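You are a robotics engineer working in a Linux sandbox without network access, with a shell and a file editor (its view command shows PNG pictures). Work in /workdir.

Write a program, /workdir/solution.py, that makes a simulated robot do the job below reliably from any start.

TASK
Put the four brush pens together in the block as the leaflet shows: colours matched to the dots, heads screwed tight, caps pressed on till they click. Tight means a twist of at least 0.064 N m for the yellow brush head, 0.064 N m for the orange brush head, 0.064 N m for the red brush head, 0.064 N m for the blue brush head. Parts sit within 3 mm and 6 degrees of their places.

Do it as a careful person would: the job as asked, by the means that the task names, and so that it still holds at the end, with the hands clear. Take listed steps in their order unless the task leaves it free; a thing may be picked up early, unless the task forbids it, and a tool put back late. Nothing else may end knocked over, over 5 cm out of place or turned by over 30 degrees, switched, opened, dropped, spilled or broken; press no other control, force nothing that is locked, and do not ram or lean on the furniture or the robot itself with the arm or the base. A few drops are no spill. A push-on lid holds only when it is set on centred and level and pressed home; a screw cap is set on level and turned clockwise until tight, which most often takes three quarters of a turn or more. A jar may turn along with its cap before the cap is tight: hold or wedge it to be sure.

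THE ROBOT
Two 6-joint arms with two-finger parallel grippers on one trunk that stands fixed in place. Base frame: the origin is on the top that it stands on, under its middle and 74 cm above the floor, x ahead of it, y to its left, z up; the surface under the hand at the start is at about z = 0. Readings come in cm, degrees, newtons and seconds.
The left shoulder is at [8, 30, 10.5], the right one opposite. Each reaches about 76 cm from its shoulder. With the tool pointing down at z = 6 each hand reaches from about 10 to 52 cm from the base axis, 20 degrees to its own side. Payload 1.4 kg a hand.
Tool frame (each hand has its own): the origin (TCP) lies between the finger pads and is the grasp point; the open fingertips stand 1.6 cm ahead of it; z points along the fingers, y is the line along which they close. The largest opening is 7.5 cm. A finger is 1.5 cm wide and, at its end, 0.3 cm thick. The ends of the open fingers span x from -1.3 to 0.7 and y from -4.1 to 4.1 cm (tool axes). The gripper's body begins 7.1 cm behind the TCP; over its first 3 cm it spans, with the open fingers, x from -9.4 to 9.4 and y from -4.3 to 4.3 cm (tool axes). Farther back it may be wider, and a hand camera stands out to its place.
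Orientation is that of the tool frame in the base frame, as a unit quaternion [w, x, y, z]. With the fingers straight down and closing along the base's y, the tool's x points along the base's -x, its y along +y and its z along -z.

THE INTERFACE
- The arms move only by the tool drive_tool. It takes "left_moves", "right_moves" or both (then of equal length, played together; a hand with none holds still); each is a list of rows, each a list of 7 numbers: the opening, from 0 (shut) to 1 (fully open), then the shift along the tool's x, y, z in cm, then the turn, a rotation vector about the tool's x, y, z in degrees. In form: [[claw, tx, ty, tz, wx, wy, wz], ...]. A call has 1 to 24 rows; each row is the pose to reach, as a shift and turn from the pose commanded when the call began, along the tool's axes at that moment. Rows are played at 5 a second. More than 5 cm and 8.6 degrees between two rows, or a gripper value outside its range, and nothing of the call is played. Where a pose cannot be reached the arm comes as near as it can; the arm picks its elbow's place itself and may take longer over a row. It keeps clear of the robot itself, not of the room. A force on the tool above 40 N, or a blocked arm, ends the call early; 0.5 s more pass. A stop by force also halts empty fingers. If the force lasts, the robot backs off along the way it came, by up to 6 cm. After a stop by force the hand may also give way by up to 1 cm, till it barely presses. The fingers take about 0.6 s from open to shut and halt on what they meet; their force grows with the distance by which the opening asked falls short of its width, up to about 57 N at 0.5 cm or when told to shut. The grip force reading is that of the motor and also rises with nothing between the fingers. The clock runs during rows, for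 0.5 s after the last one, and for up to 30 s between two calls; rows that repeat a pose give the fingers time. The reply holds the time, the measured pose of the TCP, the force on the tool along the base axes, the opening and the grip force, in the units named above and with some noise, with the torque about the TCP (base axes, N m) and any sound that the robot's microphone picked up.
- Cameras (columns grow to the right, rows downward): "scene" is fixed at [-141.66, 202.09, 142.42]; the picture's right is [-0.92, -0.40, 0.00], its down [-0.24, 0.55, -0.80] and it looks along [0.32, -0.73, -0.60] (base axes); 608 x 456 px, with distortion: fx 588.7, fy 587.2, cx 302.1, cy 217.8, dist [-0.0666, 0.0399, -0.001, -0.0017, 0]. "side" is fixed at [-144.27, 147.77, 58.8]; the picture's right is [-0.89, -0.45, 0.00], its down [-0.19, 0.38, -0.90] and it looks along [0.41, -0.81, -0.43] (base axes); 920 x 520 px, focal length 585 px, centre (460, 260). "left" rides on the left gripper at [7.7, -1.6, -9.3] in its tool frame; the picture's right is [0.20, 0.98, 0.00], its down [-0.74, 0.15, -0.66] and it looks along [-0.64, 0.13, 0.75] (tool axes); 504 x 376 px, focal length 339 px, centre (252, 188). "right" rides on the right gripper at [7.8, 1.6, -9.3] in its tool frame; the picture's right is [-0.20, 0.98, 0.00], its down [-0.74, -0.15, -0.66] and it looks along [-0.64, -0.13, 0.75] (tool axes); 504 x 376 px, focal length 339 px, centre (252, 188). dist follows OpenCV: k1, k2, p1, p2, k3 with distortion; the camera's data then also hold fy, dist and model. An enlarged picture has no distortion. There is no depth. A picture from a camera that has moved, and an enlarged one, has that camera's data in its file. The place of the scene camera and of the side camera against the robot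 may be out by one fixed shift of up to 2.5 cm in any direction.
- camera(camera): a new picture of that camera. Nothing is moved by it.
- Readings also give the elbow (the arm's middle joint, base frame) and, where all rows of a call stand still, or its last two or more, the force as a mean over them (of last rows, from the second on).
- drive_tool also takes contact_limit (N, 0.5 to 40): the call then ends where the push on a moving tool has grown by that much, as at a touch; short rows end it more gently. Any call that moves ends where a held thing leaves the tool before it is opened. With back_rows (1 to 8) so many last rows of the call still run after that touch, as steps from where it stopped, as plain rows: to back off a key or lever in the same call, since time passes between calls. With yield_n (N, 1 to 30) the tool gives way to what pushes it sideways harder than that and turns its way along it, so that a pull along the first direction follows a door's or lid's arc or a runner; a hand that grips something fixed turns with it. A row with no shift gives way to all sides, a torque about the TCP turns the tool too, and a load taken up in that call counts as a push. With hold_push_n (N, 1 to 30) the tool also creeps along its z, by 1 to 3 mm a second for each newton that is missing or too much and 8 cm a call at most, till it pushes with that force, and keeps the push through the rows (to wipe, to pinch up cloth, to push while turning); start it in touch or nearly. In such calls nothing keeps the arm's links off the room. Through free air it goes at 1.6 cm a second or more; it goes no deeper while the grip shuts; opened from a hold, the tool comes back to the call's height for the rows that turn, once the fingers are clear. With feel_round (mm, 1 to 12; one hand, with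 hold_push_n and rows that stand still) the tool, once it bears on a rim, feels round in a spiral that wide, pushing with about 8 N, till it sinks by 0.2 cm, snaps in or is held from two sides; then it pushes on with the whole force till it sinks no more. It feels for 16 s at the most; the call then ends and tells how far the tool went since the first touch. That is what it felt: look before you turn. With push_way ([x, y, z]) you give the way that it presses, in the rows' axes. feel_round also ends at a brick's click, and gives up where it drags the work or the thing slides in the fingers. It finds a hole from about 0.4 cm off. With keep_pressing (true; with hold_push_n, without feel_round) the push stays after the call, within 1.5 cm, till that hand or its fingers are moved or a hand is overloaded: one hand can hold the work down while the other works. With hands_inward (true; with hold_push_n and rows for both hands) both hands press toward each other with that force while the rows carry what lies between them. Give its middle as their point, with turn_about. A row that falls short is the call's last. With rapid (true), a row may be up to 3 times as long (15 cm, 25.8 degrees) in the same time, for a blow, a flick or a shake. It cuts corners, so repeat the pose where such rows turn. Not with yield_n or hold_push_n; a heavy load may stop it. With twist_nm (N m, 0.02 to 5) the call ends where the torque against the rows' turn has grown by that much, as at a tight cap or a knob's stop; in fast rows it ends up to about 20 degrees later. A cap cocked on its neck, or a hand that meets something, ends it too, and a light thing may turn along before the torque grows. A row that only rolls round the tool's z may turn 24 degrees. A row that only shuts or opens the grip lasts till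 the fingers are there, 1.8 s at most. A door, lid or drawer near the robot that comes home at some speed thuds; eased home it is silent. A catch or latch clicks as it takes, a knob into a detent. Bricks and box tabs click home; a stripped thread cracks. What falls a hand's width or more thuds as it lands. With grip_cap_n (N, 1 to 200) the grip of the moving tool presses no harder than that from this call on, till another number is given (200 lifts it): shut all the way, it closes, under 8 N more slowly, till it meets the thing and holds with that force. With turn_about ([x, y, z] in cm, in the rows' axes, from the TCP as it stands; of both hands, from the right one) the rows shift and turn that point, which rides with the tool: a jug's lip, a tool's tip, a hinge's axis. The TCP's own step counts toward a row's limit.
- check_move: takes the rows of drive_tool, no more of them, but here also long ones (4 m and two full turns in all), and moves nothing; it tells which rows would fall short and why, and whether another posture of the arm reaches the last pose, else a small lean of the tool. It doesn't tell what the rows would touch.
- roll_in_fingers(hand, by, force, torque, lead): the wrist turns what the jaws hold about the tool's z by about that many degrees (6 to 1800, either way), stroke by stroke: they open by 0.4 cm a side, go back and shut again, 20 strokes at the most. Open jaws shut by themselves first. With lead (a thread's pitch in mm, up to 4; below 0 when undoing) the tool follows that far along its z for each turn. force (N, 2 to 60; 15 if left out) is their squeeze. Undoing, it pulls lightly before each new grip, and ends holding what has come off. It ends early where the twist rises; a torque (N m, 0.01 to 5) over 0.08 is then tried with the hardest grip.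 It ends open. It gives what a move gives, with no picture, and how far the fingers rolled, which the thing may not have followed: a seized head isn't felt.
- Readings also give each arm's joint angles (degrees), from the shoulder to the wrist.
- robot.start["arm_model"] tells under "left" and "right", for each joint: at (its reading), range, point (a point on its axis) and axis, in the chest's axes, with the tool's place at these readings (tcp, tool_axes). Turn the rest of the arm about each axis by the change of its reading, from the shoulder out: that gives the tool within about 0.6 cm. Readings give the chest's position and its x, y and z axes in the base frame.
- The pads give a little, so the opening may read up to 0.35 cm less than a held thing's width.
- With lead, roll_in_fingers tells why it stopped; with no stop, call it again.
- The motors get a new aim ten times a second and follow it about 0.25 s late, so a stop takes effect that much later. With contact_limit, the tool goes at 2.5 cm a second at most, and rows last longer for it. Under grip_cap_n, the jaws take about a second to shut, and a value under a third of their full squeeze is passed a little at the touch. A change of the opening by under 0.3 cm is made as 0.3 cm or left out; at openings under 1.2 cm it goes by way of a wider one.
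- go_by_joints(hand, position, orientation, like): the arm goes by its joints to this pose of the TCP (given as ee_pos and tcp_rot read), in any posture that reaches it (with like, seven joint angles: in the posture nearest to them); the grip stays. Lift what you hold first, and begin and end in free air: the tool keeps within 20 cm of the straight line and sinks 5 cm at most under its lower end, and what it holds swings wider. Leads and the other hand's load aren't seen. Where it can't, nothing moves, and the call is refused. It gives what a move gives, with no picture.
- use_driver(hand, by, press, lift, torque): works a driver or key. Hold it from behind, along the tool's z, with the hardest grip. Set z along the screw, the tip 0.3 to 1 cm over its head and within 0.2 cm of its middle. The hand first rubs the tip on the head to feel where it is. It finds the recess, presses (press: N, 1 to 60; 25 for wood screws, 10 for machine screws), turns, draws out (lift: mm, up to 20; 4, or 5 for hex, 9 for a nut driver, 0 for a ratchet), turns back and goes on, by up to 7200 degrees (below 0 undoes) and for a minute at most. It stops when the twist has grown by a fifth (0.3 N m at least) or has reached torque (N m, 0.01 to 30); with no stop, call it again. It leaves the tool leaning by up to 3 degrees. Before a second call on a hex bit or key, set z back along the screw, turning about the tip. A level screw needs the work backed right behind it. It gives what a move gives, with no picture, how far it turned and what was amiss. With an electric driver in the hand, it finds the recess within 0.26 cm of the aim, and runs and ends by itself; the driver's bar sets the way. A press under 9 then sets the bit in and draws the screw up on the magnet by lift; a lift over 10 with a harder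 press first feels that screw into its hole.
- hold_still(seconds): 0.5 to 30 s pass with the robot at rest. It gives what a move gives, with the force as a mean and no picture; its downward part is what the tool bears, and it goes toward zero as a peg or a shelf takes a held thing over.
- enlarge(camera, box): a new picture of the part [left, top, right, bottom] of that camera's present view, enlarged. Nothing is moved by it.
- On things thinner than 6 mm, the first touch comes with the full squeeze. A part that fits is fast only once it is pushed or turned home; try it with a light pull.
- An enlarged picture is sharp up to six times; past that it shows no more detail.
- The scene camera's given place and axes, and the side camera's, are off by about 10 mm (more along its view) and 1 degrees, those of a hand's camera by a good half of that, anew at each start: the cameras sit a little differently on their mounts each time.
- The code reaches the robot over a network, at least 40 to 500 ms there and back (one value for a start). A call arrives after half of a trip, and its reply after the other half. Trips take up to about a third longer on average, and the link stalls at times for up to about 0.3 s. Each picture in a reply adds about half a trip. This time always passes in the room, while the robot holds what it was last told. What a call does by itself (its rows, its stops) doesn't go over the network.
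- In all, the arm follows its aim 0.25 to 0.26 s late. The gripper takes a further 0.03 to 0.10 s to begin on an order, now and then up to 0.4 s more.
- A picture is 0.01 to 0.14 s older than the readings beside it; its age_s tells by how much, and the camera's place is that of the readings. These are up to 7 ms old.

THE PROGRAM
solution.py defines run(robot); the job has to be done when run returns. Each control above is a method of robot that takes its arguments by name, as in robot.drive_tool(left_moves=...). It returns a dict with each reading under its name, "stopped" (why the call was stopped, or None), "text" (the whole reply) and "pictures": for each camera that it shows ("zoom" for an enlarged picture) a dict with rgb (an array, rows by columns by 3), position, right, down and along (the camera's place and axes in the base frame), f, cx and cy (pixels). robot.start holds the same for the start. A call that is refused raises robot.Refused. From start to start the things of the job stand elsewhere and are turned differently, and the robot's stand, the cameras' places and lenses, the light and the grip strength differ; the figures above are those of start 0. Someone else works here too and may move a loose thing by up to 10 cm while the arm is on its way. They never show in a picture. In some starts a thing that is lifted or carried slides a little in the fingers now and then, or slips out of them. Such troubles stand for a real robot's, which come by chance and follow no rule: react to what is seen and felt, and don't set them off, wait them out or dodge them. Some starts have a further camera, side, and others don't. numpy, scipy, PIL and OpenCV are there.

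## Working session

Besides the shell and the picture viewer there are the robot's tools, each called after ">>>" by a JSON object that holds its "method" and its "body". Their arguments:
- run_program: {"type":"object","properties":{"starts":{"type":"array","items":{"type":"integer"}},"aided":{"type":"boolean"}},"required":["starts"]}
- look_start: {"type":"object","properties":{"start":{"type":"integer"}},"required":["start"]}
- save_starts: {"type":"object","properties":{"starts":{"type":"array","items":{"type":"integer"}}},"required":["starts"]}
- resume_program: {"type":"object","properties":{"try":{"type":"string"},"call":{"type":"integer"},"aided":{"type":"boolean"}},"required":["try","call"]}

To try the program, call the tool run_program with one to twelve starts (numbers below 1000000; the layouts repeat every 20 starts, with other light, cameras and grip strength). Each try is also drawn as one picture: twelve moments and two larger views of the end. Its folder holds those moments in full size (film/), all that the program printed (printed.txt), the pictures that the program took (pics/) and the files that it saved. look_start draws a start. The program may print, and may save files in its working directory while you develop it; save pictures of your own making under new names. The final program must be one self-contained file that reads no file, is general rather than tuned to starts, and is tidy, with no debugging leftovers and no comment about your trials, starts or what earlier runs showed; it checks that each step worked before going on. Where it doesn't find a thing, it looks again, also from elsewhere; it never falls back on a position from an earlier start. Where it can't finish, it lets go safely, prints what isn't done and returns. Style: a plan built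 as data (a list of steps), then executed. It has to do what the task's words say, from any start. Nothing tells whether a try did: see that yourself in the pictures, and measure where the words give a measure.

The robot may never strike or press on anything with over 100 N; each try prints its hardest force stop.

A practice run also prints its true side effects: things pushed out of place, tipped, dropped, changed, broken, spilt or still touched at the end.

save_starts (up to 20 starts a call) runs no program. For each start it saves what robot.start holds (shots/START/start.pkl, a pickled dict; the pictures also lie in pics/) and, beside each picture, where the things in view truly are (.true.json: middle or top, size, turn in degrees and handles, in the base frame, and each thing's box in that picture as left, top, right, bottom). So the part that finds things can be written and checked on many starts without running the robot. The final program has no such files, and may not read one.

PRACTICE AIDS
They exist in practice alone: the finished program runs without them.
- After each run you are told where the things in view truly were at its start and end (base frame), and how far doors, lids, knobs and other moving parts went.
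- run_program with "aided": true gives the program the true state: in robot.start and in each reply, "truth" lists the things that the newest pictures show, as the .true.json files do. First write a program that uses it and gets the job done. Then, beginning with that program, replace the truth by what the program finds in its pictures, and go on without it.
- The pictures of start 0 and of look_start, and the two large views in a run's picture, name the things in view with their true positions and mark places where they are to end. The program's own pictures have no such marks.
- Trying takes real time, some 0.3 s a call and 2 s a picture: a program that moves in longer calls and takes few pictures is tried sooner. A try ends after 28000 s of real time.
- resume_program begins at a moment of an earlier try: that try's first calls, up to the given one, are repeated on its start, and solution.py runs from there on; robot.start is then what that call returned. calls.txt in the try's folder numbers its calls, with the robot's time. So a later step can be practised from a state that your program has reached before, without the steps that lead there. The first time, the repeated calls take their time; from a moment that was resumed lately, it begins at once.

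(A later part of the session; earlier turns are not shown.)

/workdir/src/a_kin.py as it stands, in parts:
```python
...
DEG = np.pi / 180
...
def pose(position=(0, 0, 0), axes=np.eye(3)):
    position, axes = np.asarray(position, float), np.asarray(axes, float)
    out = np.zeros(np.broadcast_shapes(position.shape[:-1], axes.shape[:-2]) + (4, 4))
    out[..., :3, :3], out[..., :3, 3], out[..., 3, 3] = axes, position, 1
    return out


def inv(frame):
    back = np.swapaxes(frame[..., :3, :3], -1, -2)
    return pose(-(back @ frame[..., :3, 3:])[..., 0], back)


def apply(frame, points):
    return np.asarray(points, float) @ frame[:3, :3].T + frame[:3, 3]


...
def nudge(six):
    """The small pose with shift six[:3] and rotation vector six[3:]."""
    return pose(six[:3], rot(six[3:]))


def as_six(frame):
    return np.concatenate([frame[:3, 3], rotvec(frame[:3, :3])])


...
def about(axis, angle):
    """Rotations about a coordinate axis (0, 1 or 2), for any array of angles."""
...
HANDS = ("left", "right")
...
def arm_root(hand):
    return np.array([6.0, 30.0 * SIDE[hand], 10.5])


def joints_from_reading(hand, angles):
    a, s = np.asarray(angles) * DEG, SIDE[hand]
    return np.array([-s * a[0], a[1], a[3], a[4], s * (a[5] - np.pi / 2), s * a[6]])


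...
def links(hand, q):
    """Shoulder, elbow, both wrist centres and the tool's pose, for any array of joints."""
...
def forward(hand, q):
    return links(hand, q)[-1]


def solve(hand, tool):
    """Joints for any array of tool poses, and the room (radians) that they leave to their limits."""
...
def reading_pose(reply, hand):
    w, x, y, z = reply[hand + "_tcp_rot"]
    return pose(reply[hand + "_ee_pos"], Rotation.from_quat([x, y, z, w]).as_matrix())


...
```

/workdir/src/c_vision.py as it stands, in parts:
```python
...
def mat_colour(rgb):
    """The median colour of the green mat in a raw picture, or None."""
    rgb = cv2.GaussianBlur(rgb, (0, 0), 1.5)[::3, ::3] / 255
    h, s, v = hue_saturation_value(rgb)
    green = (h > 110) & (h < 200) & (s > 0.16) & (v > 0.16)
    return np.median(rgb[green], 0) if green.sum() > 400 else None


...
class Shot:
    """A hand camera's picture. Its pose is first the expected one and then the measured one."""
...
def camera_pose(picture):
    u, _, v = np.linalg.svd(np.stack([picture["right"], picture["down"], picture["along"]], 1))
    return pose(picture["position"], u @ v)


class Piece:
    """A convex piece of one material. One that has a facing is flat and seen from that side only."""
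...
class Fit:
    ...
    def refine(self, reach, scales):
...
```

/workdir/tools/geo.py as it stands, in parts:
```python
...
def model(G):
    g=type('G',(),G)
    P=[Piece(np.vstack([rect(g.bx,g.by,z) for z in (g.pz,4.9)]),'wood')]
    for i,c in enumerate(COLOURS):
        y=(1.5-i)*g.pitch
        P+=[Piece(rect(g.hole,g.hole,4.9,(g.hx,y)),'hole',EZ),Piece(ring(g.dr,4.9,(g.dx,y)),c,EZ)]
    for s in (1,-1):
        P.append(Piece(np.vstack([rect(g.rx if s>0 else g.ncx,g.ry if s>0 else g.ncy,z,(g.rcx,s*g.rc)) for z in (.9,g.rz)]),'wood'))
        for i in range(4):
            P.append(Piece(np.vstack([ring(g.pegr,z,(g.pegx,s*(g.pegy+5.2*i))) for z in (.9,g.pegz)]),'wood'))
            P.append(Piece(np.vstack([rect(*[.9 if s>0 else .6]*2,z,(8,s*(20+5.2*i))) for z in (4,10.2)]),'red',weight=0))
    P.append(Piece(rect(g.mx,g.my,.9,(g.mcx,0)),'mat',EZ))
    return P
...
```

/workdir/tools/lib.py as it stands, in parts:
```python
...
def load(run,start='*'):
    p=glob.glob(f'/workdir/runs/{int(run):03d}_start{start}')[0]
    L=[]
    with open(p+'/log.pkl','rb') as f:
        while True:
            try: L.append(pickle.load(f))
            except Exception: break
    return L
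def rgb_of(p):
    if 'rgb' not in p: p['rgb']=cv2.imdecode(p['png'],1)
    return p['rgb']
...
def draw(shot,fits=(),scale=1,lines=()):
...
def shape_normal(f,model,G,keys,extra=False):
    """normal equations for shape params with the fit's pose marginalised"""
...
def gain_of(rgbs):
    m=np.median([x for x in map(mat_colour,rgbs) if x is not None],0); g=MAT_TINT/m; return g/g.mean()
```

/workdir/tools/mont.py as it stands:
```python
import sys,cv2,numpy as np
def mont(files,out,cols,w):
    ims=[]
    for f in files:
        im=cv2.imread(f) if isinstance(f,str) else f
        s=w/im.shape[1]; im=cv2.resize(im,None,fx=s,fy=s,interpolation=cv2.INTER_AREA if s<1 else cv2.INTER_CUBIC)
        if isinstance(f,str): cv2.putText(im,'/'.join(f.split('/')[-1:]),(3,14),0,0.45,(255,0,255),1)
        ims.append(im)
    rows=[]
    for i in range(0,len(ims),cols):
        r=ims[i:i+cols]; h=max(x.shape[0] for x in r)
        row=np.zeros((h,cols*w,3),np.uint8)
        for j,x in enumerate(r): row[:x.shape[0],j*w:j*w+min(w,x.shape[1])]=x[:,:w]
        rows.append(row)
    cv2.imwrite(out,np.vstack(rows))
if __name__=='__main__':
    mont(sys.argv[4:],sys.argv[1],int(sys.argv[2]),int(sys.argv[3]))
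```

View /workdir/view/a.png

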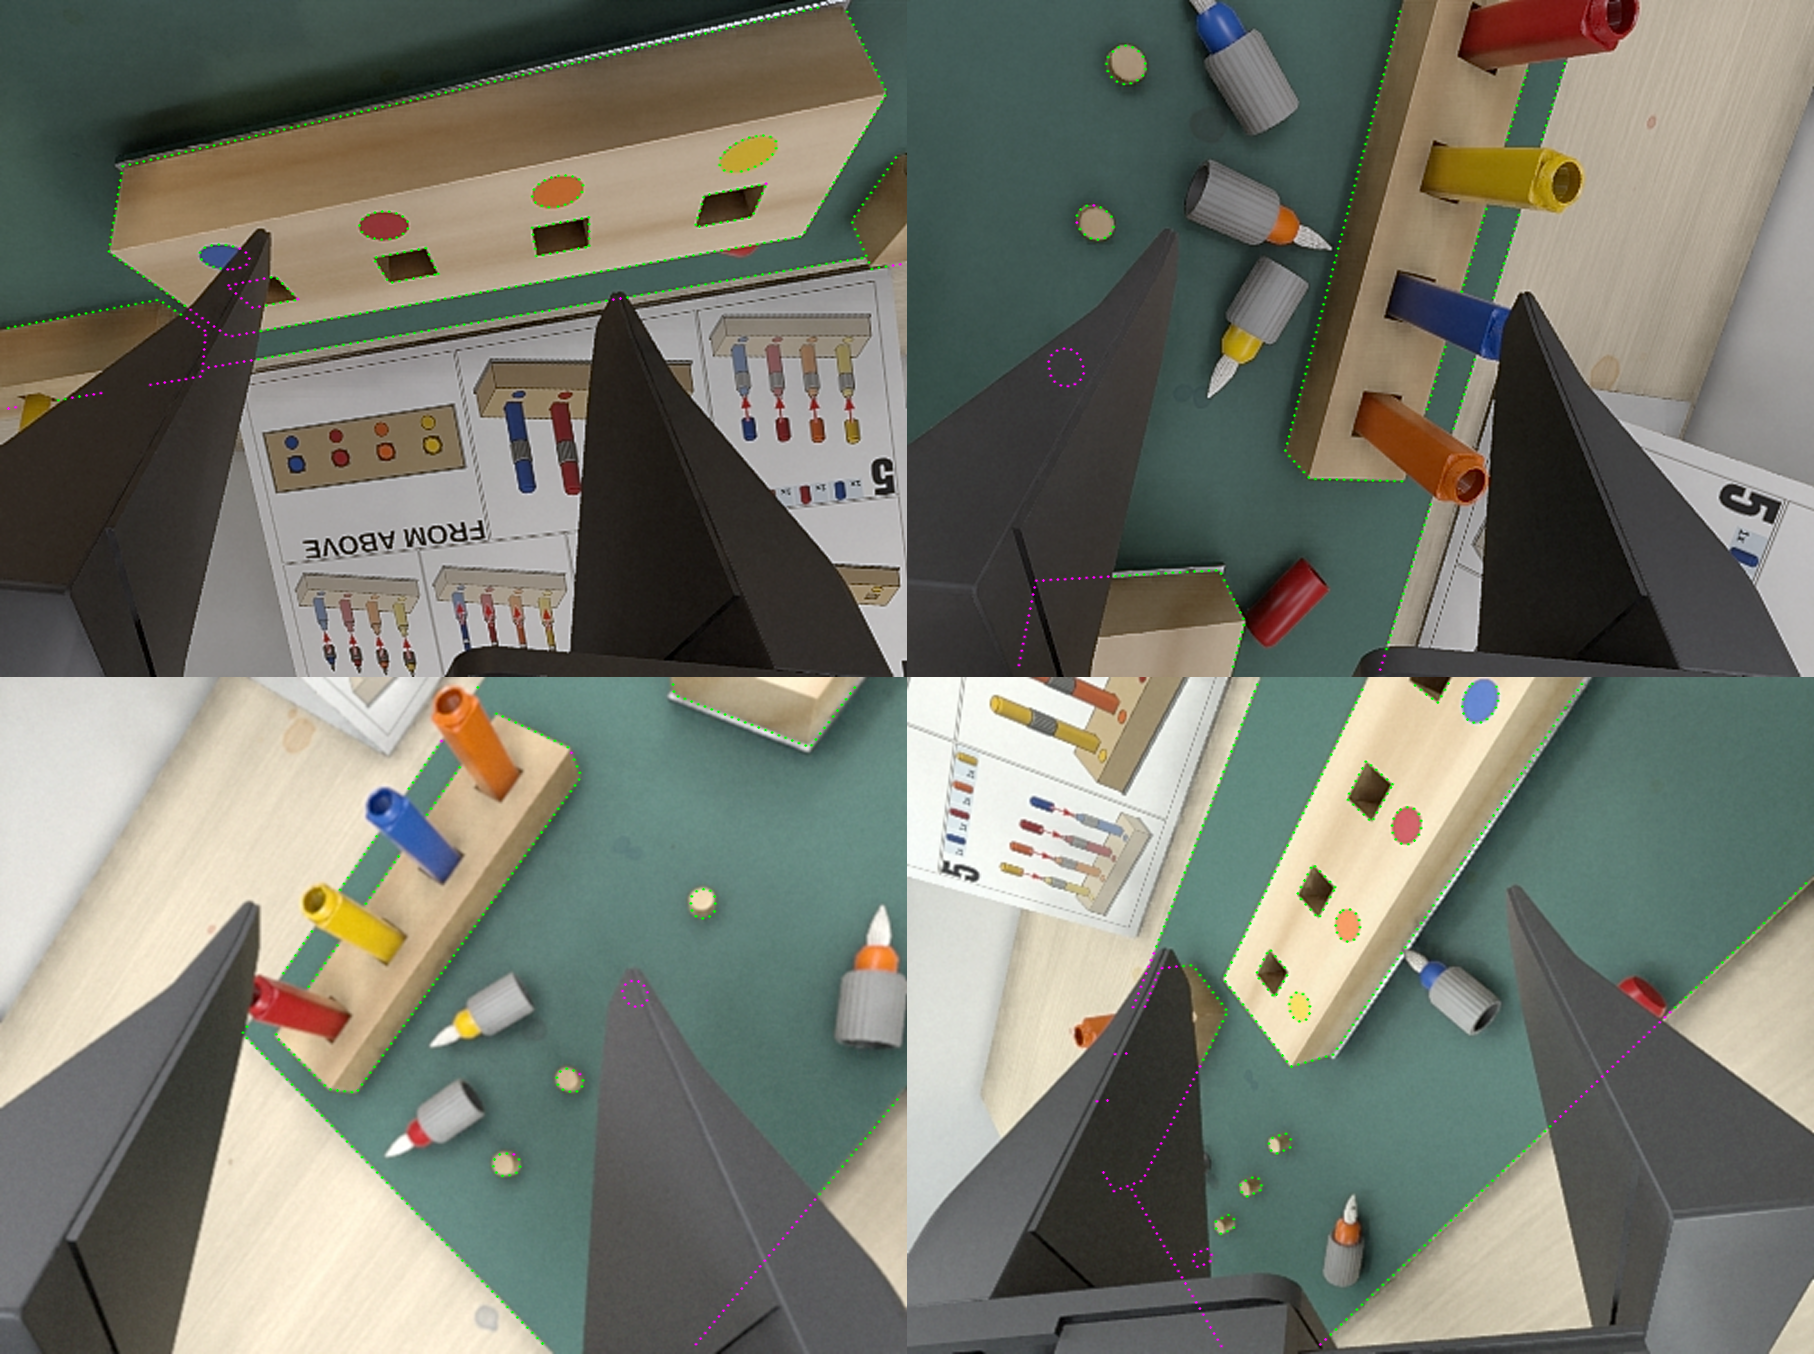

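```bash
cd /workdir && sed -i 's/for z in (.9,g.rz)/for z in (.9,g.rz if s>0 else g.nz)/; s/^G=dict(/G=dict(nz=4.3,/' tools/geo.py && sed -i 's/^G.update.*/G.update(rx=2.5,hx=.6,hole=.96,pz=1.42,dx=-2.1,ry=10.71,rz=3.5,ncx=2.01,ncy=10.7,pegr=.52,pegz=1.95,mx=14.95)/' tools/geofit.py && python3 tools/geofit.py | tail -11 | cut -c1-520
cat > /tmp/t.py <<'E'
exec(open('/workdir/tools/lib.py').read())
D=pickle.load(open('/tmp/poses.pkl','rb'))
for st in (0,1,7):
  for h in HANDS:
    S=[d for d in D if d[0][:2]==(st,h)]
    E=[]
    for (_,_,r),Cr,Ct,m,I,pv in S:
        T=reading_pose(r,h); X=inv(T)@Cr; Tt=Ct@inv(X)
        e=as_six(inv(T)@Tt); E.append(np.r_[e[:3],e[3:]/DEG,T[:3,:3]@e[:3],T[:3,:3]@e[3:]/DEG])
    E=np.array(E); print(st,h,'tool mean',np.median(E,0)[:6],'sd',E.std(0)[:6],'| base mean',np.median(E,0)[6:],'sd',E.std(0)[6:])
E
python3 /tmp/t.py
```

```text
{'nz': 4.284, 'bx': 3.6, 'by': 11.585, 'pz': 1.44, 'hole': 0.956, 'hx': 0.597, 'dx': -2.093, 'dr': 0.79, 'rx': 2.492, 'ry': 10.736, 'rz': 3.5, 'rc': 27.785, 'rcx': 8.015, 'pegx': -4.008, 'pegr': 0.524, 'pegz': 1.955, 'pegy': 20.031, 'mx': 14.939, 'my': 40.974, 'mcx': -0.017, 'ncx': 2.001, 'ncy': 10.74} [-0.37 -0.11 -0.01 -0.29] 0.8288993562442508
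[0.75 0.88 0.86 0.84 0.83 0.78 0.91 0.91 0.85 0.76 0.86 0.89 0.84 0.91 0.83 0.8  0.91 0.87 0.88 0.92 0.7  0.84 0.9  0.83 0.84 0.85 0.78 0.81 0.85 0.77 0.85 0.84 0.91 0.88 0.84 0.87 0.81 0.92 0.91
 0.7  0.87 0.88 0.89 0.92 0.66 0.87 0.81 0.82 0.84 0.88 0.86 0.84 0.85 0.81 0.76 0.78 0.82 0.92 0.83 0.78 0.9  0.78 0.84 0.88 0.79 0.86 0.83 0.8  0.82 0.88 0.79 0.91 0.75 0.77 0.86 0.86 0.75 0.76
 0.87 0.84 0.88 0.7  0.9  0.82 0.89 0.84 0.73 0.9  0.81 0.86 0.79 0.8  0.78 0.72 0.87 0.85 0.69 0.82 0.84 0.78 0.7  0.86 0.66 0.76 0.78 0.77 0.83 0.86 0.68 0.77 0.83 0.85 0.79 0.8  0.93 0.86 0.88
 0.84 0.81 0.73 0.85 0.91 0.91 0.98 0.76 0.82 0.89 0.76 0.78 0.83 0.81 0.85]
0 left [ 0.01 -0.17 -0.18 -0.07 -0.11]
0 right [-0.01 -0.49 -0.15  0.05 -0.37]
1 left [-0.   -0.31 -0.16  0.04 -0.39]
1 right [ 0.   -0.36 -0.05 -0.01 -0.26]
7 left [ 0.   -0.46 -0.08 -0.04 -0.26]
7 right [-0.   -0.45  0.01 -0.   -0.36]
0 left tool mean [ 0.34  0.18  0.07  0.01  0.29 -2.  ] sd [0.41 0.43 0.18 1.28 0.72 0.57] | base mean [ 0.    0.6  -0.12  0.86  1.28  1.79] sd [0.23 0.27 0.21 0.78 0.77 0.22]
0 right tool mean [ 0.36  0.12  0.24 -0.41  0.91 -2.13] sd [0.36 0.21 0.22 0.5  1.09 0.47] | base mean [-0.17  0.27 -0.04  0.58 -1.14  1.74] sd [0.22 0.23 0.38 0.52 1.33 0.49]
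1 left tool mean [-0.23 -0.02  0.39  1.27 -0.5  -0.61] sd [0.52 0.39 0.5  1.73 2.21 0.75] | base mean [-0.18 -0.07 -0.26 -2.14 -0.06  0.36] sd [0.23 0.35 0.67 0.79 1.8  0.78]
1 right tool mean [-0.17  0.36 -0.65  0.18 -0.   -1.4 ] sd [0.24 0.15 0.14 0.46 0.55 0.29] | base mean [-0.3  -0.13  0.5  -0.3  -1.11  1.04] sd [0.37 0.42 0.24 0.33 0.52 0.2 ]
7 left tool mean [ 0.48 -0.51  0.26 -0.38  1.98 -0.97] sd [0.4  0.41 0.3  2.01 1.28 1.51] | base mean [0.22 0.32 0.09 1.84 1.9  0.6 ] sd [0.45 0.61 0.33 2.46 1.2  0.34]
7 right tool mean [ 0.07 -0.39  1.08  2.03 -0.26 -3.  ] sd [0.41 0.35 0.26 1.77 2.21 0.79] | base mean [ 0.63  0.01 -0.92 -3.76 -1.73  1.31] sd [0.33 0.37 0.46 0.53 0.83 0.71]
```

```bash
cd /workdir && cat > tools/errfit.py <<'E'
exec(open('/workdir/tools/lib.py').read())
D=pickle.load(open('/tmp/poses.pkl','rb'))
def jac(h,q,pv):
    T=forward(h,q); J=[]
    for j in range(6):
        d=np.zeros(6); d[j]=1e-5; J.append(as_six(pose(-pv)@forward(h,q+d)@inv(T)@pose(pv))/1e-5)
    return np.array(J).T
def pot(h,q):
    s,e,w,k,T=links(h,q); return (1.5*(s+e)[2]/2+1.0*(e+w)[2]/2+.45*w[2]+.4*k[2]+.9*apply(T,[-4.,0,-11])[2])*9.81/100
def grav(h,q): return np.array([-(pot(h,q+1e-5*e)-pot(h,q))/1e-5 for e in np.eye(6)])
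def adj(T,pv):
    R=T[:3,:3]; A=np.zeros((6,6)); A[:3,:3]=A[3:,3:]=R; A[:3,3:]=np.cross(R.T,pv-T[:3,3]).T; return A
U=np.r_[1,1,1,DEG,DEG,DEG]
prev={}
for st in (0,1,7):
    last=None
    for n,k,r in load(7,st):
        if 'left_ee_pos' in r: prev[(st,r['t'])]=last; last=r
for sets in (['off'],['off','sag'],['off','sag','play'],['off','sag','play','dir'],['off','sag','gain'],['off','sag','base'],['off','sag','play','base']):
 print(sets)
 for st in (0,1,7):
  for h in HANDS:
    A=[];y=[]
    for (s_,h_,r),Cr,Ct,m,I,pv in D:
        if (s_,h_)!=(st,h): continue
        q=joints_from_reading(h,r[h+'_joint angles']); q0=joints_from_reading(h,prev[(st,r['t'])][h+'_joint angles']); J=jac(h,q,pv); g=grav(h,q)
        F=dict(off=J*DEG,sag=(J*g*DEG)[:,1:5],play=(J*np.tanh(g/.05)*DEG)[:,3:],dir=J*np.sign(q-q0)*DEG,gain=J*q*DEG,base=adj(pose(arm_root(h)),pv)*U)
        A.append(np.hstack([adj(Cr,pv)*U]+[F[k] for k in sets])/U[:,None]); y.append(as_six(pose(-pv)@Ct@inv(Cr)@pose(pv))/U)
    A=np.array(A);y=np.array(y); W=np.tile(1/np.array([.05]*3+[.2]*3),(len(y),1)); W0=W.copy()
    for it in range(5):
        a=(A*W[...,None]).reshape(-1,A.shape[2]); x=np.linalg.solve(a.T@a+np.eye(a.shape[1])/4,a.T@(y*W).ravel()); res=y-A@x
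        W=W0/np.sqrt(1+((res*W0)**2).mean(1,keepdims=True)/4)
    print('  ',st,h[0],'res',np.round(np.median(np.linalg.norm(res[:,:3],axis=1)),3),np.round(np.median(np.linalg.norm(res[:,3:],axis=1)),2),np.round(np.linalg.norm(res[:,:3],axis=1).max(),2),x if len(sets)>1 and sets[-1] in('sag','play') else x[-6:])
E
python3 tools/errfit.py
```

```text
['off']
   0 l res 0.139 0.31 0.47 [ 0.74  0.49 -0.11  1.26  0.15 -0.16]
   0 r res 0.211 0.44 0.38 [-0.09 -0.42  1.13 -1.34  1.43  1.13]
   1 l res 0.323 0.69 0.66 [ 0.82 -0.89  1.98 -2.05 -3.16 -0.2 ]
   1 r res 0.215 0.76 0.33 [ 0.17 -0.12  0.89 -1.17  0.21  0.18]
   7 l res 0.374 0.52 1.06 [ 0.64  1.56 -2.61  3.85  0.71  0.04]
   7 r res 0.217 0.48 0.63 [ 0.36  1.44 -1.18  1.58 -2.58  0.88]
['off', 'sag']
   0 l res 0.168 0.29 0.45 [-0.24 -0.21 -0.13 -0.38  1.24 -1.28  0.78  0.53 -0.76  1.13  0.15 -0.68 -0.01  0.08  0.84 -0.06]
   0 r res 0.17 0.38 0.31 [ 0.12 -0.25 -0.05 -0.08  0.33 -0.49 -0.09 -1.41 -0.17 -1.37  1.39  1.3   0.15  0.23  0.2   0.18]
   1 l res 0.248 0.61 0.58 [-0.03 -0.06  0.44 -0.71  0.45 -0.04  0.81 -2.27 -0.52 -1.85 -3.13 -0.19  0.18  0.43 -0.23  0.44]
   1 r res 0.188 0.6 0.32 [ 0.38  0.7  -0.69 -0.07  0.31 -0.63  0.21 -1.02 -1.85 -1.25  0.08  0.45  0.13  0.5  -0.27 -0.73]
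   7 l res 0.358 0.6 1.09 [-0.58 -0.39  0.33  0.48  0.32  0.38  0.61  2.61  1.42  3.73  0.71  0.04 -0.17 -0.72  1.73 -0.98]
   7 r res 0.153 0.55 0.51 [-0.23 -0.6   0.44  0.12  0.79 -0.87  0.35  1.62 -1.1   1.11 -2.57  1.33 -0.03 -0.03  1.09 -0.19]
['off', 'sag', 'play']
   0 l res 0.161 0.29 0.46 [-0.23 -0.2  -0.13 -0.42  1.24 -1.25  0.78  0.58 -0.9   1.06  0.13 -0.65 -0.01  0.11  0.59 -0.47  0.2   0.06  0.14]
   0 r res 0.16 0.37 0.32 [ 0.15 -0.26 -0.04 -0.09  0.22 -0.37 -0.09 -1.4   0.1  -1.37  1.4   1.4   0.15  0.18  0.19 -0.48  0.04  0.22  0.75]
   1 l res 0.242 0.64 0.6 [-0.05 -0.09  0.47 -0.76  0.53 -0.15  0.8  -2.15 -0.1  -1.77 -3.17 -0.2   0.17  0.34 -0.23 -0.92  0.08  0.33  0.94]
   1 r res 0.184 0.59 0.33 [ 0.38  0.7  -0.69 -0.07  0.32 -0.64  0.22 -1.   -1.62 -1.34  0.06  0.42  0.13  0.46 -0.38 -1.35  0.15  0.19  0.07]
   7 l res 0.315 0.57 1.09 [-0.58 -0.39  0.33  0.51  0.33  0.4   0.61  2.61  1.58  3.73  0.72  0.04 -0.17 -0.75  2.27 -1.21 -0.18  0.12 -0.26]
   7 r res 0.155 0.45 0.47 [-0.25 -0.6   0.46  0.11  0.87 -0.92  0.35  1.62 -0.31  1.17 -2.59  1.2  -0.03 -0.17  1.22 -1.77 -0.08  0.38  0.72]
['off', 'sag', 'play', 'dir']
   0 l res 0.135 0.27 0.3 [-0.11 -0.1  -0.11 -0.2  -0.03 -0.14]
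   0 r res 0.14 0.42 0.29 [ 0.12  0.01 -0.03  0.01  0.05 -0.05]
   1 l res 0.239 0.61 0.48 [ 0.1   0.15 -0.02 -0.14  0.01 -0.06]
   1 r res 0.165 0.54 0.32 [ 0.07 -0.07 -0.02 -0.11  0.1  -0.03]
   7 l res 0.239 0.64 0.97 [-0.55 -0.1   0.2  -0.05  0.01  0.13]
   7 r res 0.139 0.5 0.46 [-0.11 -0.06  0.03 -0.   -0.05  0.04]
['off', 'sag', 'gain']
   0 l res 0.114 0.38 0.27 [-0.33  1.42 -0.9  -0.83 -0.89 -0.04]
   0 r res 0.086 0.45 0.22 [ 0.53  0.04 -0.15 -0.08  0.02 -0.18]
   1 l res 0.189 0.65 0.39 [ 0.64 -3.1  -0.53 -1.19  0.19 -0.17]
   1 r res 0.122 0.6 0.34 [ 0.48 -0.84  0.09  0.28  0.15 -0.12]
   7 l res 0.218 0.83 0.59 [-1.34  1.03  0.97  1.26  1.41  0.45]
   7 r res 0.133 0.56 0.26 [-0.85 -1.99  0.31  0.34 -0.78 -0.01]
['off', 'sag', 'base']
   0 l res 0.061 0.21 0.12 [ 0.64  0.23 -0.14  0.09 -0.51 -0.09]
   0 r res 0.059 0.2 0.11 [-0.35 -0.13 -0.02 -0.01 -0.68 -0.15]
   1 l res 0.076 0.15 0.17 [-0.43  0.34  0.02  0.43 -1.1   0.55]
   1 r res 0.072 0.23 0.14 [-0.21 -0.09  0.12  0.19 -1.53  0.02]
   7 l res 0.086 0.23 0.17 [ 1.35 -0.19 -0.3   0.16 -1.27  0.1 ]
   7 r res 0.083 0.21 0.17 [ 0.66  0.46 -0.28 -0.   -1.02  0.23]
['off', 'sag', 'play', 'base']
   0 l res 0.061 0.18 0.12 [ 0.63  0.23 -0.09  0.11 -0.5  -0.09]
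   0 r res 0.065 0.18 0.1 [-0.34 -0.12 -0.    0.01 -0.71 -0.16]
   1 l res 0.078 0.15 0.17 [-0.43  0.32  0.06  0.41 -1.11  0.56]
   1 r res 0.064 0.18 0.13 [-0.19 -0.08  0.16  0.21 -1.58  0.02]
   7 l res 0.068 0.18 0.15 [ 1.36 -0.21 -0.29  0.13 -1.3   0.1 ]
   7 r res 0.092 0.17 0.16 [ 0.66  0.45 -0.22  0.08 -1.02  0.25]
```

```bash
cd /workdir && python3 - <<'E'
s=open('tools/errfit.py').read()
s=s[:s.index('for sets in')]+'''
data=[]
for st in (0,1,7):
  for h in HANDS:
    A=[];y=[];N=[]
    for (s_,h_,r),Cr,Ct,m,I,pv in D:
        if (s_,h_)!=(st,h): continue
        q=joints_from_reading(h,r[h+'_joint angles']); q0=joints_from_reading(h,prev[(st,r['t'])][h+'_joint angles']); J=jac(h,q,pv); g=grav(h,q)
        s,e,w,k,T=links(h,q); Z=about(2,q[0])
        fr=[pose(s,Z),pose(e,Z@about(1,q[1])),pose(w,Z@about(1,q[1]+q[2])),pose(k,Z@about(1,q[1:4].sum())),pose(k,Z@about(1,q[1:4].sum()-np.pi)@about(0,q[4]))]
        b=adj(pose(arm_root(h)),pv)*U; c=adj(Cr,pv)*U
        F=dict(ct=c[:,:3],cr=c[:,3:],off=J*DEG,sagb=(J*g*DEG)[:,1:3],sagw=(J*g*DEG)[:,3:],play=(J*np.tanh(g/.03)*DEG)[:,3:],dir0=(J*np.sign(q-q0)*DEG)[:,:1],dir=(J*np.sign(q-q0)*DEG)[:,1:],sin=np.hstack([J*np.sin(q)*DEG,J*np.cos(q)*DEG]),sin2=np.hstack([J*np.sin(2*q)*DEG,J*np.cos(2*q)*DEG]),bt=b[:,:3],br=b[:,3:],lt=np.hstack([(adj(f,pv)*U)[:,:3] for f in fr]),lr=np.hstack([(adj(f,pv)*U)[:,3:] for f in fr]))
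        A.append({k:v/U[:,None] for k,v in F.items()}); y.append(as_six(pose(-pv)@Ct@inv(Cr)@pose(pv))/U); N.append(np.linalg.inv(I)/U/U[:,None])
    K={k:(lambda a:a@a.T)(np.vstack([a[k] for a in A])) for k in A[0]}
    import scipy.linalg as sl
    K['N']=sl.block_diag(*N); K['nt']=np.diag(np.tile([1.,1,1,0,0,0],len(y))); K['nr']=np.eye(6*len(y))-K['nt']
    data.append((K,np.ravel(y),A))
keys=list(data[0][0])
def nll(p):
    t=0;G=np.zeros(len(p))
    for K,y,_ in data:
        C=sum(np.exp(2*a)*K[k] for a,k in zip(p,keys)); Ci=np.linalg.inv(C); al=Ci@y; t+=.5*(y@al+np.linalg.slogdet(C)[1])
        G+=[np.exp(2*a)*((Ci-np.outer(al,al))*K[k]).sum() for a,k in zip(p,keys)]
    return t,G
p=optimize.minimize(nll,np.full(len(keys),-1.5),jac=True,method='L-BFGS-B',bounds=[(-6,2)]*len(keys)).x
print({k:round(float(np.exp(a)),3) for a,k in zip(p,keys)})
for K,y,A in data:
    C=sum(np.exp(2*a)*K[k] for a,k in zip(p,keys)); Ci=np.linalg.inv(C); al=Ci@y
    R=np.array([np.linalg.solve(Ci[i:i+6,i:i+6],al[i:i+6]) for i in range(0,len(y),6)])
    print('loo rms',np.round(np.sqrt((R**2).mean(0))*[10,10,10,1,1,1],2),*[(k,np.exp(2*p[keys.index(k)])*np.vstack([a[k] for a in A]).T@al) for k in ('sagb','sagw','play','dir0')])
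'''
open('tools/errfit.py','w').write(s)
E
python3 tools/errfit.py
```

```text
{'ct': 0.357, 'cr': 0.319, 'off': 1.25, 'sagb': 0.033, 'sagw': 0.299, 'play': 0.132, 'dir0': 0.096, 'dir': 0.035, 'sin': 0.035, 'sin2': 0.037, 'bt': 0.442, 'br': 0.729, 'lt': 0.017, 'lr': 0.033, 'N': 0.791, 'nt': 0.039, 'nr': 0.071}
loo rms [0.48 0.5  0.34 0.09 0.09 0.14] ('sagb', array([0.03, 0.  ])) ('sagw', array([ 0.32,  0.28, -0.  ])) ('play', array([0.11, 0.1 , 0.02])) ('dir0', array([-0.07]))
loo rms [0.48 0.51 0.31 0.13 0.13 0.1 ] ('sagb', array([ 0.03, -0.  ])) ('sagw', array([0.22, 0.35, 0.02])) ('play', array([0.09, 0.07, 0.09])) ('dir0', array([-0.08]))
loo rms [0.61 0.68 0.38 0.09 0.12 0.13] ('sagb', array([0.03, 0.01])) ('sagw', array([0.16, 0.22, 0.01])) ('play', array([0.09, 0.15, 0.07])) ('dir0', array([-0.09]))
loo rms [0.51 0.6  0.38 0.1  0.09 0.1 ] ('sagb', array([ 0.03, -0.  ])) ('sagw', array([0.32, 0.28, 0.03])) ('play', array([0.15, 0.14, 0.15])) ('dir0', array([-0.09]))
loo rms [0.52 0.56 0.36 0.08 0.14 0.12] ('sagb', array([0.04, 0.  ])) ('sagw', array([0.33, 0.1 , 0.03])) ('play', array([0.11, 0.2 , 0.13])) ('dir0', array([-0.14]))
loo rms [0.81 0.44 0.53 0.13 0.09 0.11] ('sagb', array([0.03, 0.  ])) ('sagw', array([0.27, 0.05, 0.02])) ('play', array([0.13, 0.12, 0.17])) ('dir0', array([-0.08]))
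```

```bash
cd /workdir && cat > tools/fingerfit.py <<'E'
__name__='x'
exec(open('/workdir/tools/geo.py').read())
G=dict(xf=.62,zt=1.58,xb=-.7,xk=-4.7,t0=.3,t1=.5,zr=-1.6,xr=-1.9,t2=1.2,yi=0.,c=.2,xf2=.62,yk=0.,tb=.4)
def model(G,w=7.5):
    g=type('G',(),G); P=[]
    for s in (1,-1):
        pts=[(g.xf,g.zt-g.c,g.yi,g.t0),(g.xf-g.c,g.zt,g.yi,g.t0),(g.xb+.15,g.zt,g.yi,g.t0),(g.xb-.15,g.zt-.17,g.yi,g.t0),(g.xk,-3,g.yk,g.tb),(g.xf2,-3,g.yk,g.t1)]
        P.append(Piece([(x,s*(w/2+t),z) for x,z,a,b in pts for t in (a,b)],'black'))
        P.append(Piece([(x,s*(w/2+t),z) for x,z,a,b in [(g.xr,g.zr,.1,.4),(-4.4,-3,-.05,.5),(.7,-3,0,.5),(g.xr,-5.5,0,2.1),(-5.8,-4,0,1),(.7,-7,0,2.2),(-7.5,-7,0,2.2)] for t in (a,b)],'black',weight=0))
    return P
F=[]
for st in list(range(20))+[20,21,25,27,41,1001]:
    d=pickle.load(open(f'/workdir/shots/{st}/start.pkl','rb'))
    for h in HANDS:
        p=d['pictures'][h]; m=d['arm_model'][h]
        T=pose(np.array(m['tcp'])+[0,0,10.5],np.array(m['tool_axes']).T); X=inv(T)@camera_pose(p)
        mc=mat_colour(p['rgb']); g=np.ones(3) if mc is None else gain_of([p['rgb']])
        s=Shot(p,g,X); s.h=h
        F.append(Fit([s],model(G),np.eye(4),np.r_[[.45]*3,[.4*DEG]*3],X[:3,3],spacing=2.))
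for h in HANDS: print(h,np.round(np.mean([as_six(f.shots[0].camera) for f in F if f.shots[0].h==h],0),4).tolist())
keys=[k for k in G if k not in('zr','xr','t2')]; G0=dict(G)
for it in range(12):
    Pm=np.diag([1e5 if k in('yi',) else 400 for k in keys]); A=Pm.copy();b=Pm@[G0[k]-G[k] for k in keys]; M=model(G)
    for f in F:
        f.pieces=M; f.refine(6,(3,2,2) if it<4 else (1.5,1,1))
        if f.match>.4: a,c=shape_normal(f,lambda g:M if g==G else model(g),G,keys); A=A+a;b=b+c
    for k,x in zip(keys,np.linalg.solve(A,b)): G[k]+=x
print({k:round(float(G[k]),3) for k in keys},np.array([f.match for f in F]))
E=np.array([f.spread@f.error/[1,1,1,DEG,DEG,DEG] for f in F]); print(E[::2].mean(0),E[1::2].mean(0),E.std(0))
mont([draw(F[i].shots[0],[F[i]],1.8)[150:550] for i in (0,9,10,15)],'/workdir/view/a.png',2,907)
E
python3 tools/fingerfit.py
```

```text
left [7.7083, -1.5675, -9.3777, -0.5997, -0.4879, 1.3039]
right [7.6483, 1.6563, -9.3552, -0.515, -0.6324, 1.6901]
{'xf': 0.357, 'zt': 0.92, 'xb': -0.975, 'xk': -4.405, 't0': 0.465, 't1': 0.913, 'yi': -0.001, 'c': 0.4, 'xf2': 0.879, 'yk': 0.164, 'tb': 0.296} [0.7  0.66 0.67 0.71 0.66 0.8  0.68 0.82 0.8  0.82 0.73 0.78 0.71 0.73 0.78 0.78 0.7  0.82 0.44 0.72 0.43 0.79 0.71 0.75 0.75 0.5  0.64 0.57 0.77 0.53 0.44 0.66 0.75 0.71 0.6  0.82 0.79 0.68 0.82
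 0.38 0.77 0.55 0.48 0.72 0.69 0.81 0.7  0.61 0.61 0.38 0.43 0.76]
[ 0.09 -0.09  0.18 -0.26  0.18 -0.15] [-0.04  0.    0.26  0.33  0.18  0.16] [0.48 0.37 0.52 0.41 0.18 0.25]
```

View /workdir/view/a.png

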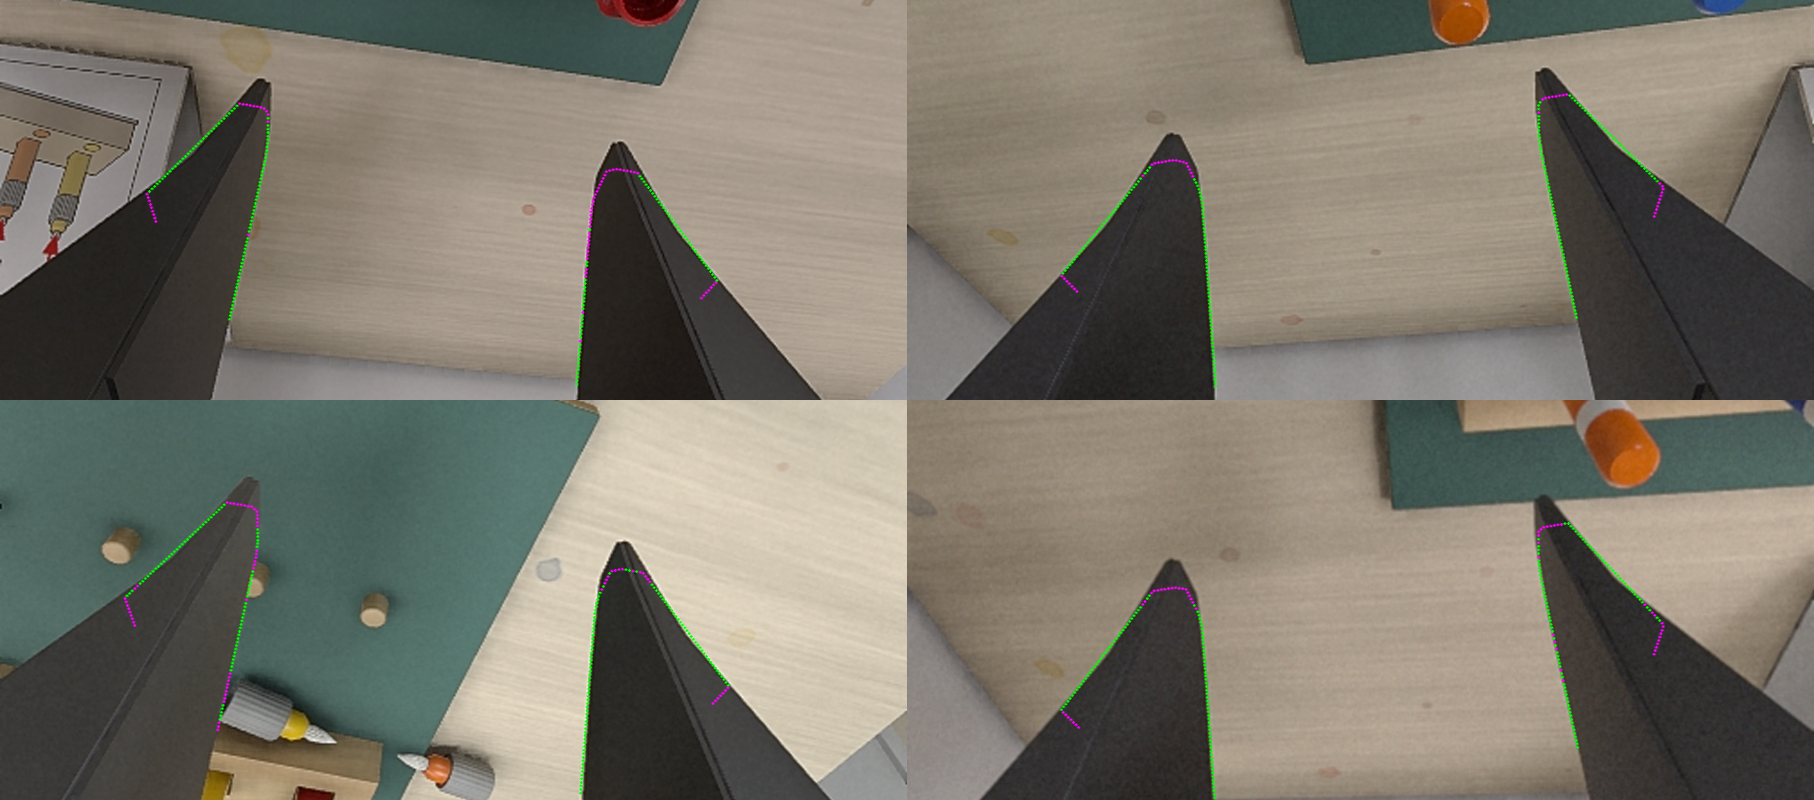

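```bash
cd /workdir && sed -i "s/^G=dict.*/G=dict(xf=.55,zt=1.58,xb=-.75,xk=-4.7,t0=.22,t1=1.05,zr=-2.2,xr=-1.9,t2=1.2,yi=0.,c=.12,xf2=.62,yk=0.,tb=.4)/; s/if k in('yi',) else 400/if k in('yi','zt') else 2000/; s/np.round(np.mean(\[as_six(f.shots\[0\].camera) for f in F if f.shots\[0\].h==h\],0),4).tolist()/np.std([as_six(f.shots[0].camera) for f in F if f.shots[0].h==h],0).round(4).tolist()/; s/(.7,-3,0,.5)/(.7,-3,-.05,1.1)/" tools/fingerfit.py && python3 tools/fingerfit.py
```

```text
left [0.0489, 0.0134, 0.0422, 0.0012, 0.0009, 0.0009]
right [0.0372, 0.0135, 0.0447, 0.0012, 0.0009, 0.0009]
{'xf': 0.443, 'zt': 1.579, 'xb': -0.844, 'xk': -4.593, 't0': 0.177, 't1': 1.136, 'yi': -0.002, 'c': 0.17, 'xf2': 0.732, 'yk': 0.103, 'tb': 0.558} [0.83 0.67 0.72 0.88 0.74 0.89 0.84 0.89 0.84 0.91 0.81 0.92 0.85 0.79 0.89 0.83 0.86 0.88 0.55 0.78 0.9  0.86 0.88 0.44 0.81 0.55 0.76 0.73 0.84 0.68 0.65 0.72 0.8  0.88 0.67 0.89 0.84 0.78 0.9
 0.44 0.87 0.7  0.57 0.79 0.74 0.9  0.68 0.8  0.71 0.47 0.54 0.85]
[ 0.26 -0.07 -0.27 -0.3  -0.35  0.1 ] [ 0.03 -0.06 -0.11  0.2  -0.15 -0.13] [0.48 0.36 0.53 0.38 0.28 0.25]
```

View /workdir/view/a.png

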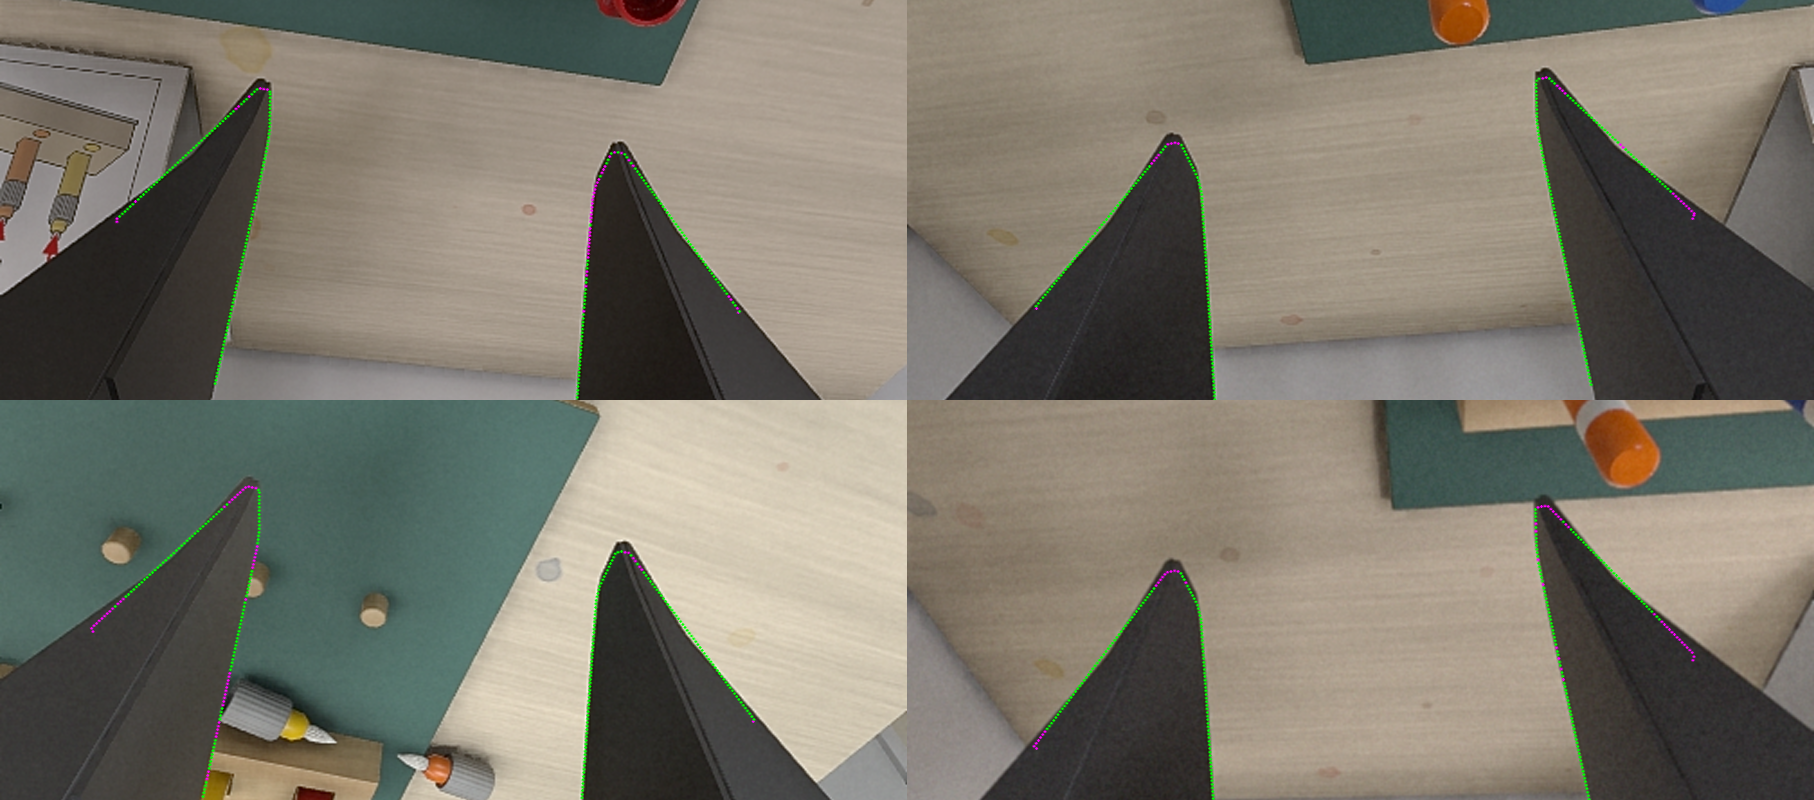

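```bash
cd /workdir && sed -i "s/^G=dict.*/G=dict(xf=.6,zt=1.68,zt2=1.58,xb=-.84,xk=-4.59,t0=.2,t1=1.1,zr=-2.2,xr=-1.9,t2=1.2,yi=0.,c=.12,xf2=.73,yk=0.1,tb=.5)/; s/(g.xb+.15,g.zt,/(g.xb+.15,g.zt2,/; s/g.zt-.17/g.zt2-.17/; s/if k in('yi','zt') else/if k in('yi','zt2') else/; s/(.7,-3,-.05,1.1)/(.75,-2.3,-.05,1.02),(-2.,-2.3,0,1.1)/" tools/fingerfit.py && cat >> tools/fingerfit.py <<'E'
for st in (0,1,7):
    L=load(7,st)
    for h in HANDS:
        S=[];X=[]
        for n,k,r in L:
            if 'left_ee_pos' in r: last=r
            if n=='camera' and k['camera']==h: S.append(r['pictures'][h]); X.append(as_six(inv(reading_pose(last,h))@camera_pose(S[-1])))
        g=gain_of([rgb_of(p) for p in S]); Xm=nudge(np.median(X,0))
        print(st,h,np.median(X,0).round(4).tolist(),np.std(X,0).round(4).tolist())
        for i in (0,4):
            f=Fit([Shot(p,g,Xm) for p in S[i:i+4]],M,np.eye(4),np.r_[[.45]*3,[.4*DEG]*3],Xm[:3,3],spacing=2.)
            print('    ',round(f.match,2),as_six(inv(Xm)@inv(f.frame)@Xm)/[1,1,1,DEG,DEG,DEG])
E
python3 tools/fingerfit.py; sed -i "s/for k in ('sagb','sagw','play','dir0')/for k in ('ct','cr')/" tools/errfit.py; python3 tools/errfit.py | cut -c40- | tail -6
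```

```text
left [0.0489, 0.0134, 0.0422, 0.0012, 0.0009, 0.0009]
right [0.0372, 0.0135, 0.0447, 0.0012, 0.0009, 0.0009]
{'xf': 0.537, 'zt': 1.564, 'zt2': 1.575, 'xb': -1.013, 'xk': -4.484, 't0': 0.409, 't1': 0.888, 'yi': 0.012, 'c': 0.209, 'xf2': 0.877, 'yk': 0.114, 'tb': 0.448} [0.75 0.53 0.52 0.81 0.55 0.71 0.64 0.73 0.67 0.78 0.63 0.71 0.67 0.65 0.69 0.67 0.68 0.8  0.38 0.74 0.73 0.71 0.78 0.71 0.77 0.43 0.55 0.53 0.66 0.54 0.66 0.67 0.63 0.84 0.57 0.73 0.77 0.7  0.72
 0.59 0.8  0.66 0.4  0.63 0.6  0.73 0.53 0.61 0.52 0.52 0.5  0.72]
[ 0.18 -0.06 -0.32 -0.29  0.05  0.18] [ 0.03 -0.05 -0.19  0.46  0.18 -0.22] [0.48 0.37 0.54 0.43 0.37 0.35]
0 left [7.7103, -1.5571, -9.3887, -0.5996, -0.4882, 1.3035] [0.0166, 0.0177, 0.018, 0.001, 0.0012, 0.0009]
     0.47 [ 0.08 -0.1   0.03  0.52  0.43 -0.37]
     0.7 [ 0.1  -0.16  0.07  0.3   0.28 -0.62]
0 right [7.6526, 1.6562, -9.3656, -0.5146, -0.6314, 1.6894] [0.0158, 0.0237, 0.0195, 0.0013, 0.0012, 0.0009]
     0.63 [ 0.3  -0.57  0.54  0.19 -0.16  0.93]
     0.61 [ 0.31 -0.58  0.56  0.21 -0.23  0.93]
1 left [7.7062, -1.5677, -9.3828, -0.5995, -0.4881, 1.3033] [0.0147, 0.018, 0.0162, 0.0006, 0.001, 0.0007]
     0.62 [ 0.03 -0.33  1.01 -0.02  0.28 -0.74]
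     0.64 [ 0.01 -0.4   1.03 -0.32  0.41 -0.61]
1 right [7.6495, 1.6614, -9.3647, -0.5148, -0.6319, 1.6896] [0.0177, 0.0167, 0.0146, 0.0009, 0.001, 0.0007]
     0.65 [ 0.4   0.22 -0.14 -0.05  0.14  0.81]
     0.68 [ 0.43  0.24 -0.14  0.01  0.02  0.74]
7 left [7.7056, -1.5632, -9.3833, -0.5992, -0.4882, 1.3038] [0.0169, 0.0192, 0.0209, 0.0012, 0.0009, 0.0013]
     0.68 [-0.65  0.01 -0.1   0.22  0.33 -0.54]
     0.66 [-0.62 -0.   -0.1   0.17  0.21 -0.54]
7 right [7.6576, 1.6646, -9.3672, -0.5146, -0.6329, 1.6897] [0.018, 0.0193, 0.0155, 0.001, 0.0012, 0.001]
     0.7 [ 0.09 -0.61  0.62  0.32 -0.03  0.83]
     0.64 [ 0.08 -0.6   0.62  0.33 -0.03  0.79]
 ('ct', array([ 0.18, -0.16, -0.15])) ('cr', array([-0.49,  0.05, -0.16]))
 ('ct', array([ 0.19, -0.43,  0.24])) ('cr', array([-0.01, -0.05, -0.26]))
 ('ct', array([ 0.12, -0.23,  0.75])) ('cr', array([-0.57,  0.21,  0.18]))
 ('ct', array([ 0.39,  0.34, -0.38])) ('cr', array([-0.26,  0.07, -0.14]))
 ('ct', array([-0.64,  0.2 , -0.37])) ('cr', array([0.18, 0.41, 0.47]))
 ('ct', array([-0.02, -0.42,  0.3 ])) ('cr', array([ 0.01,  0.09, -0.08]))
```

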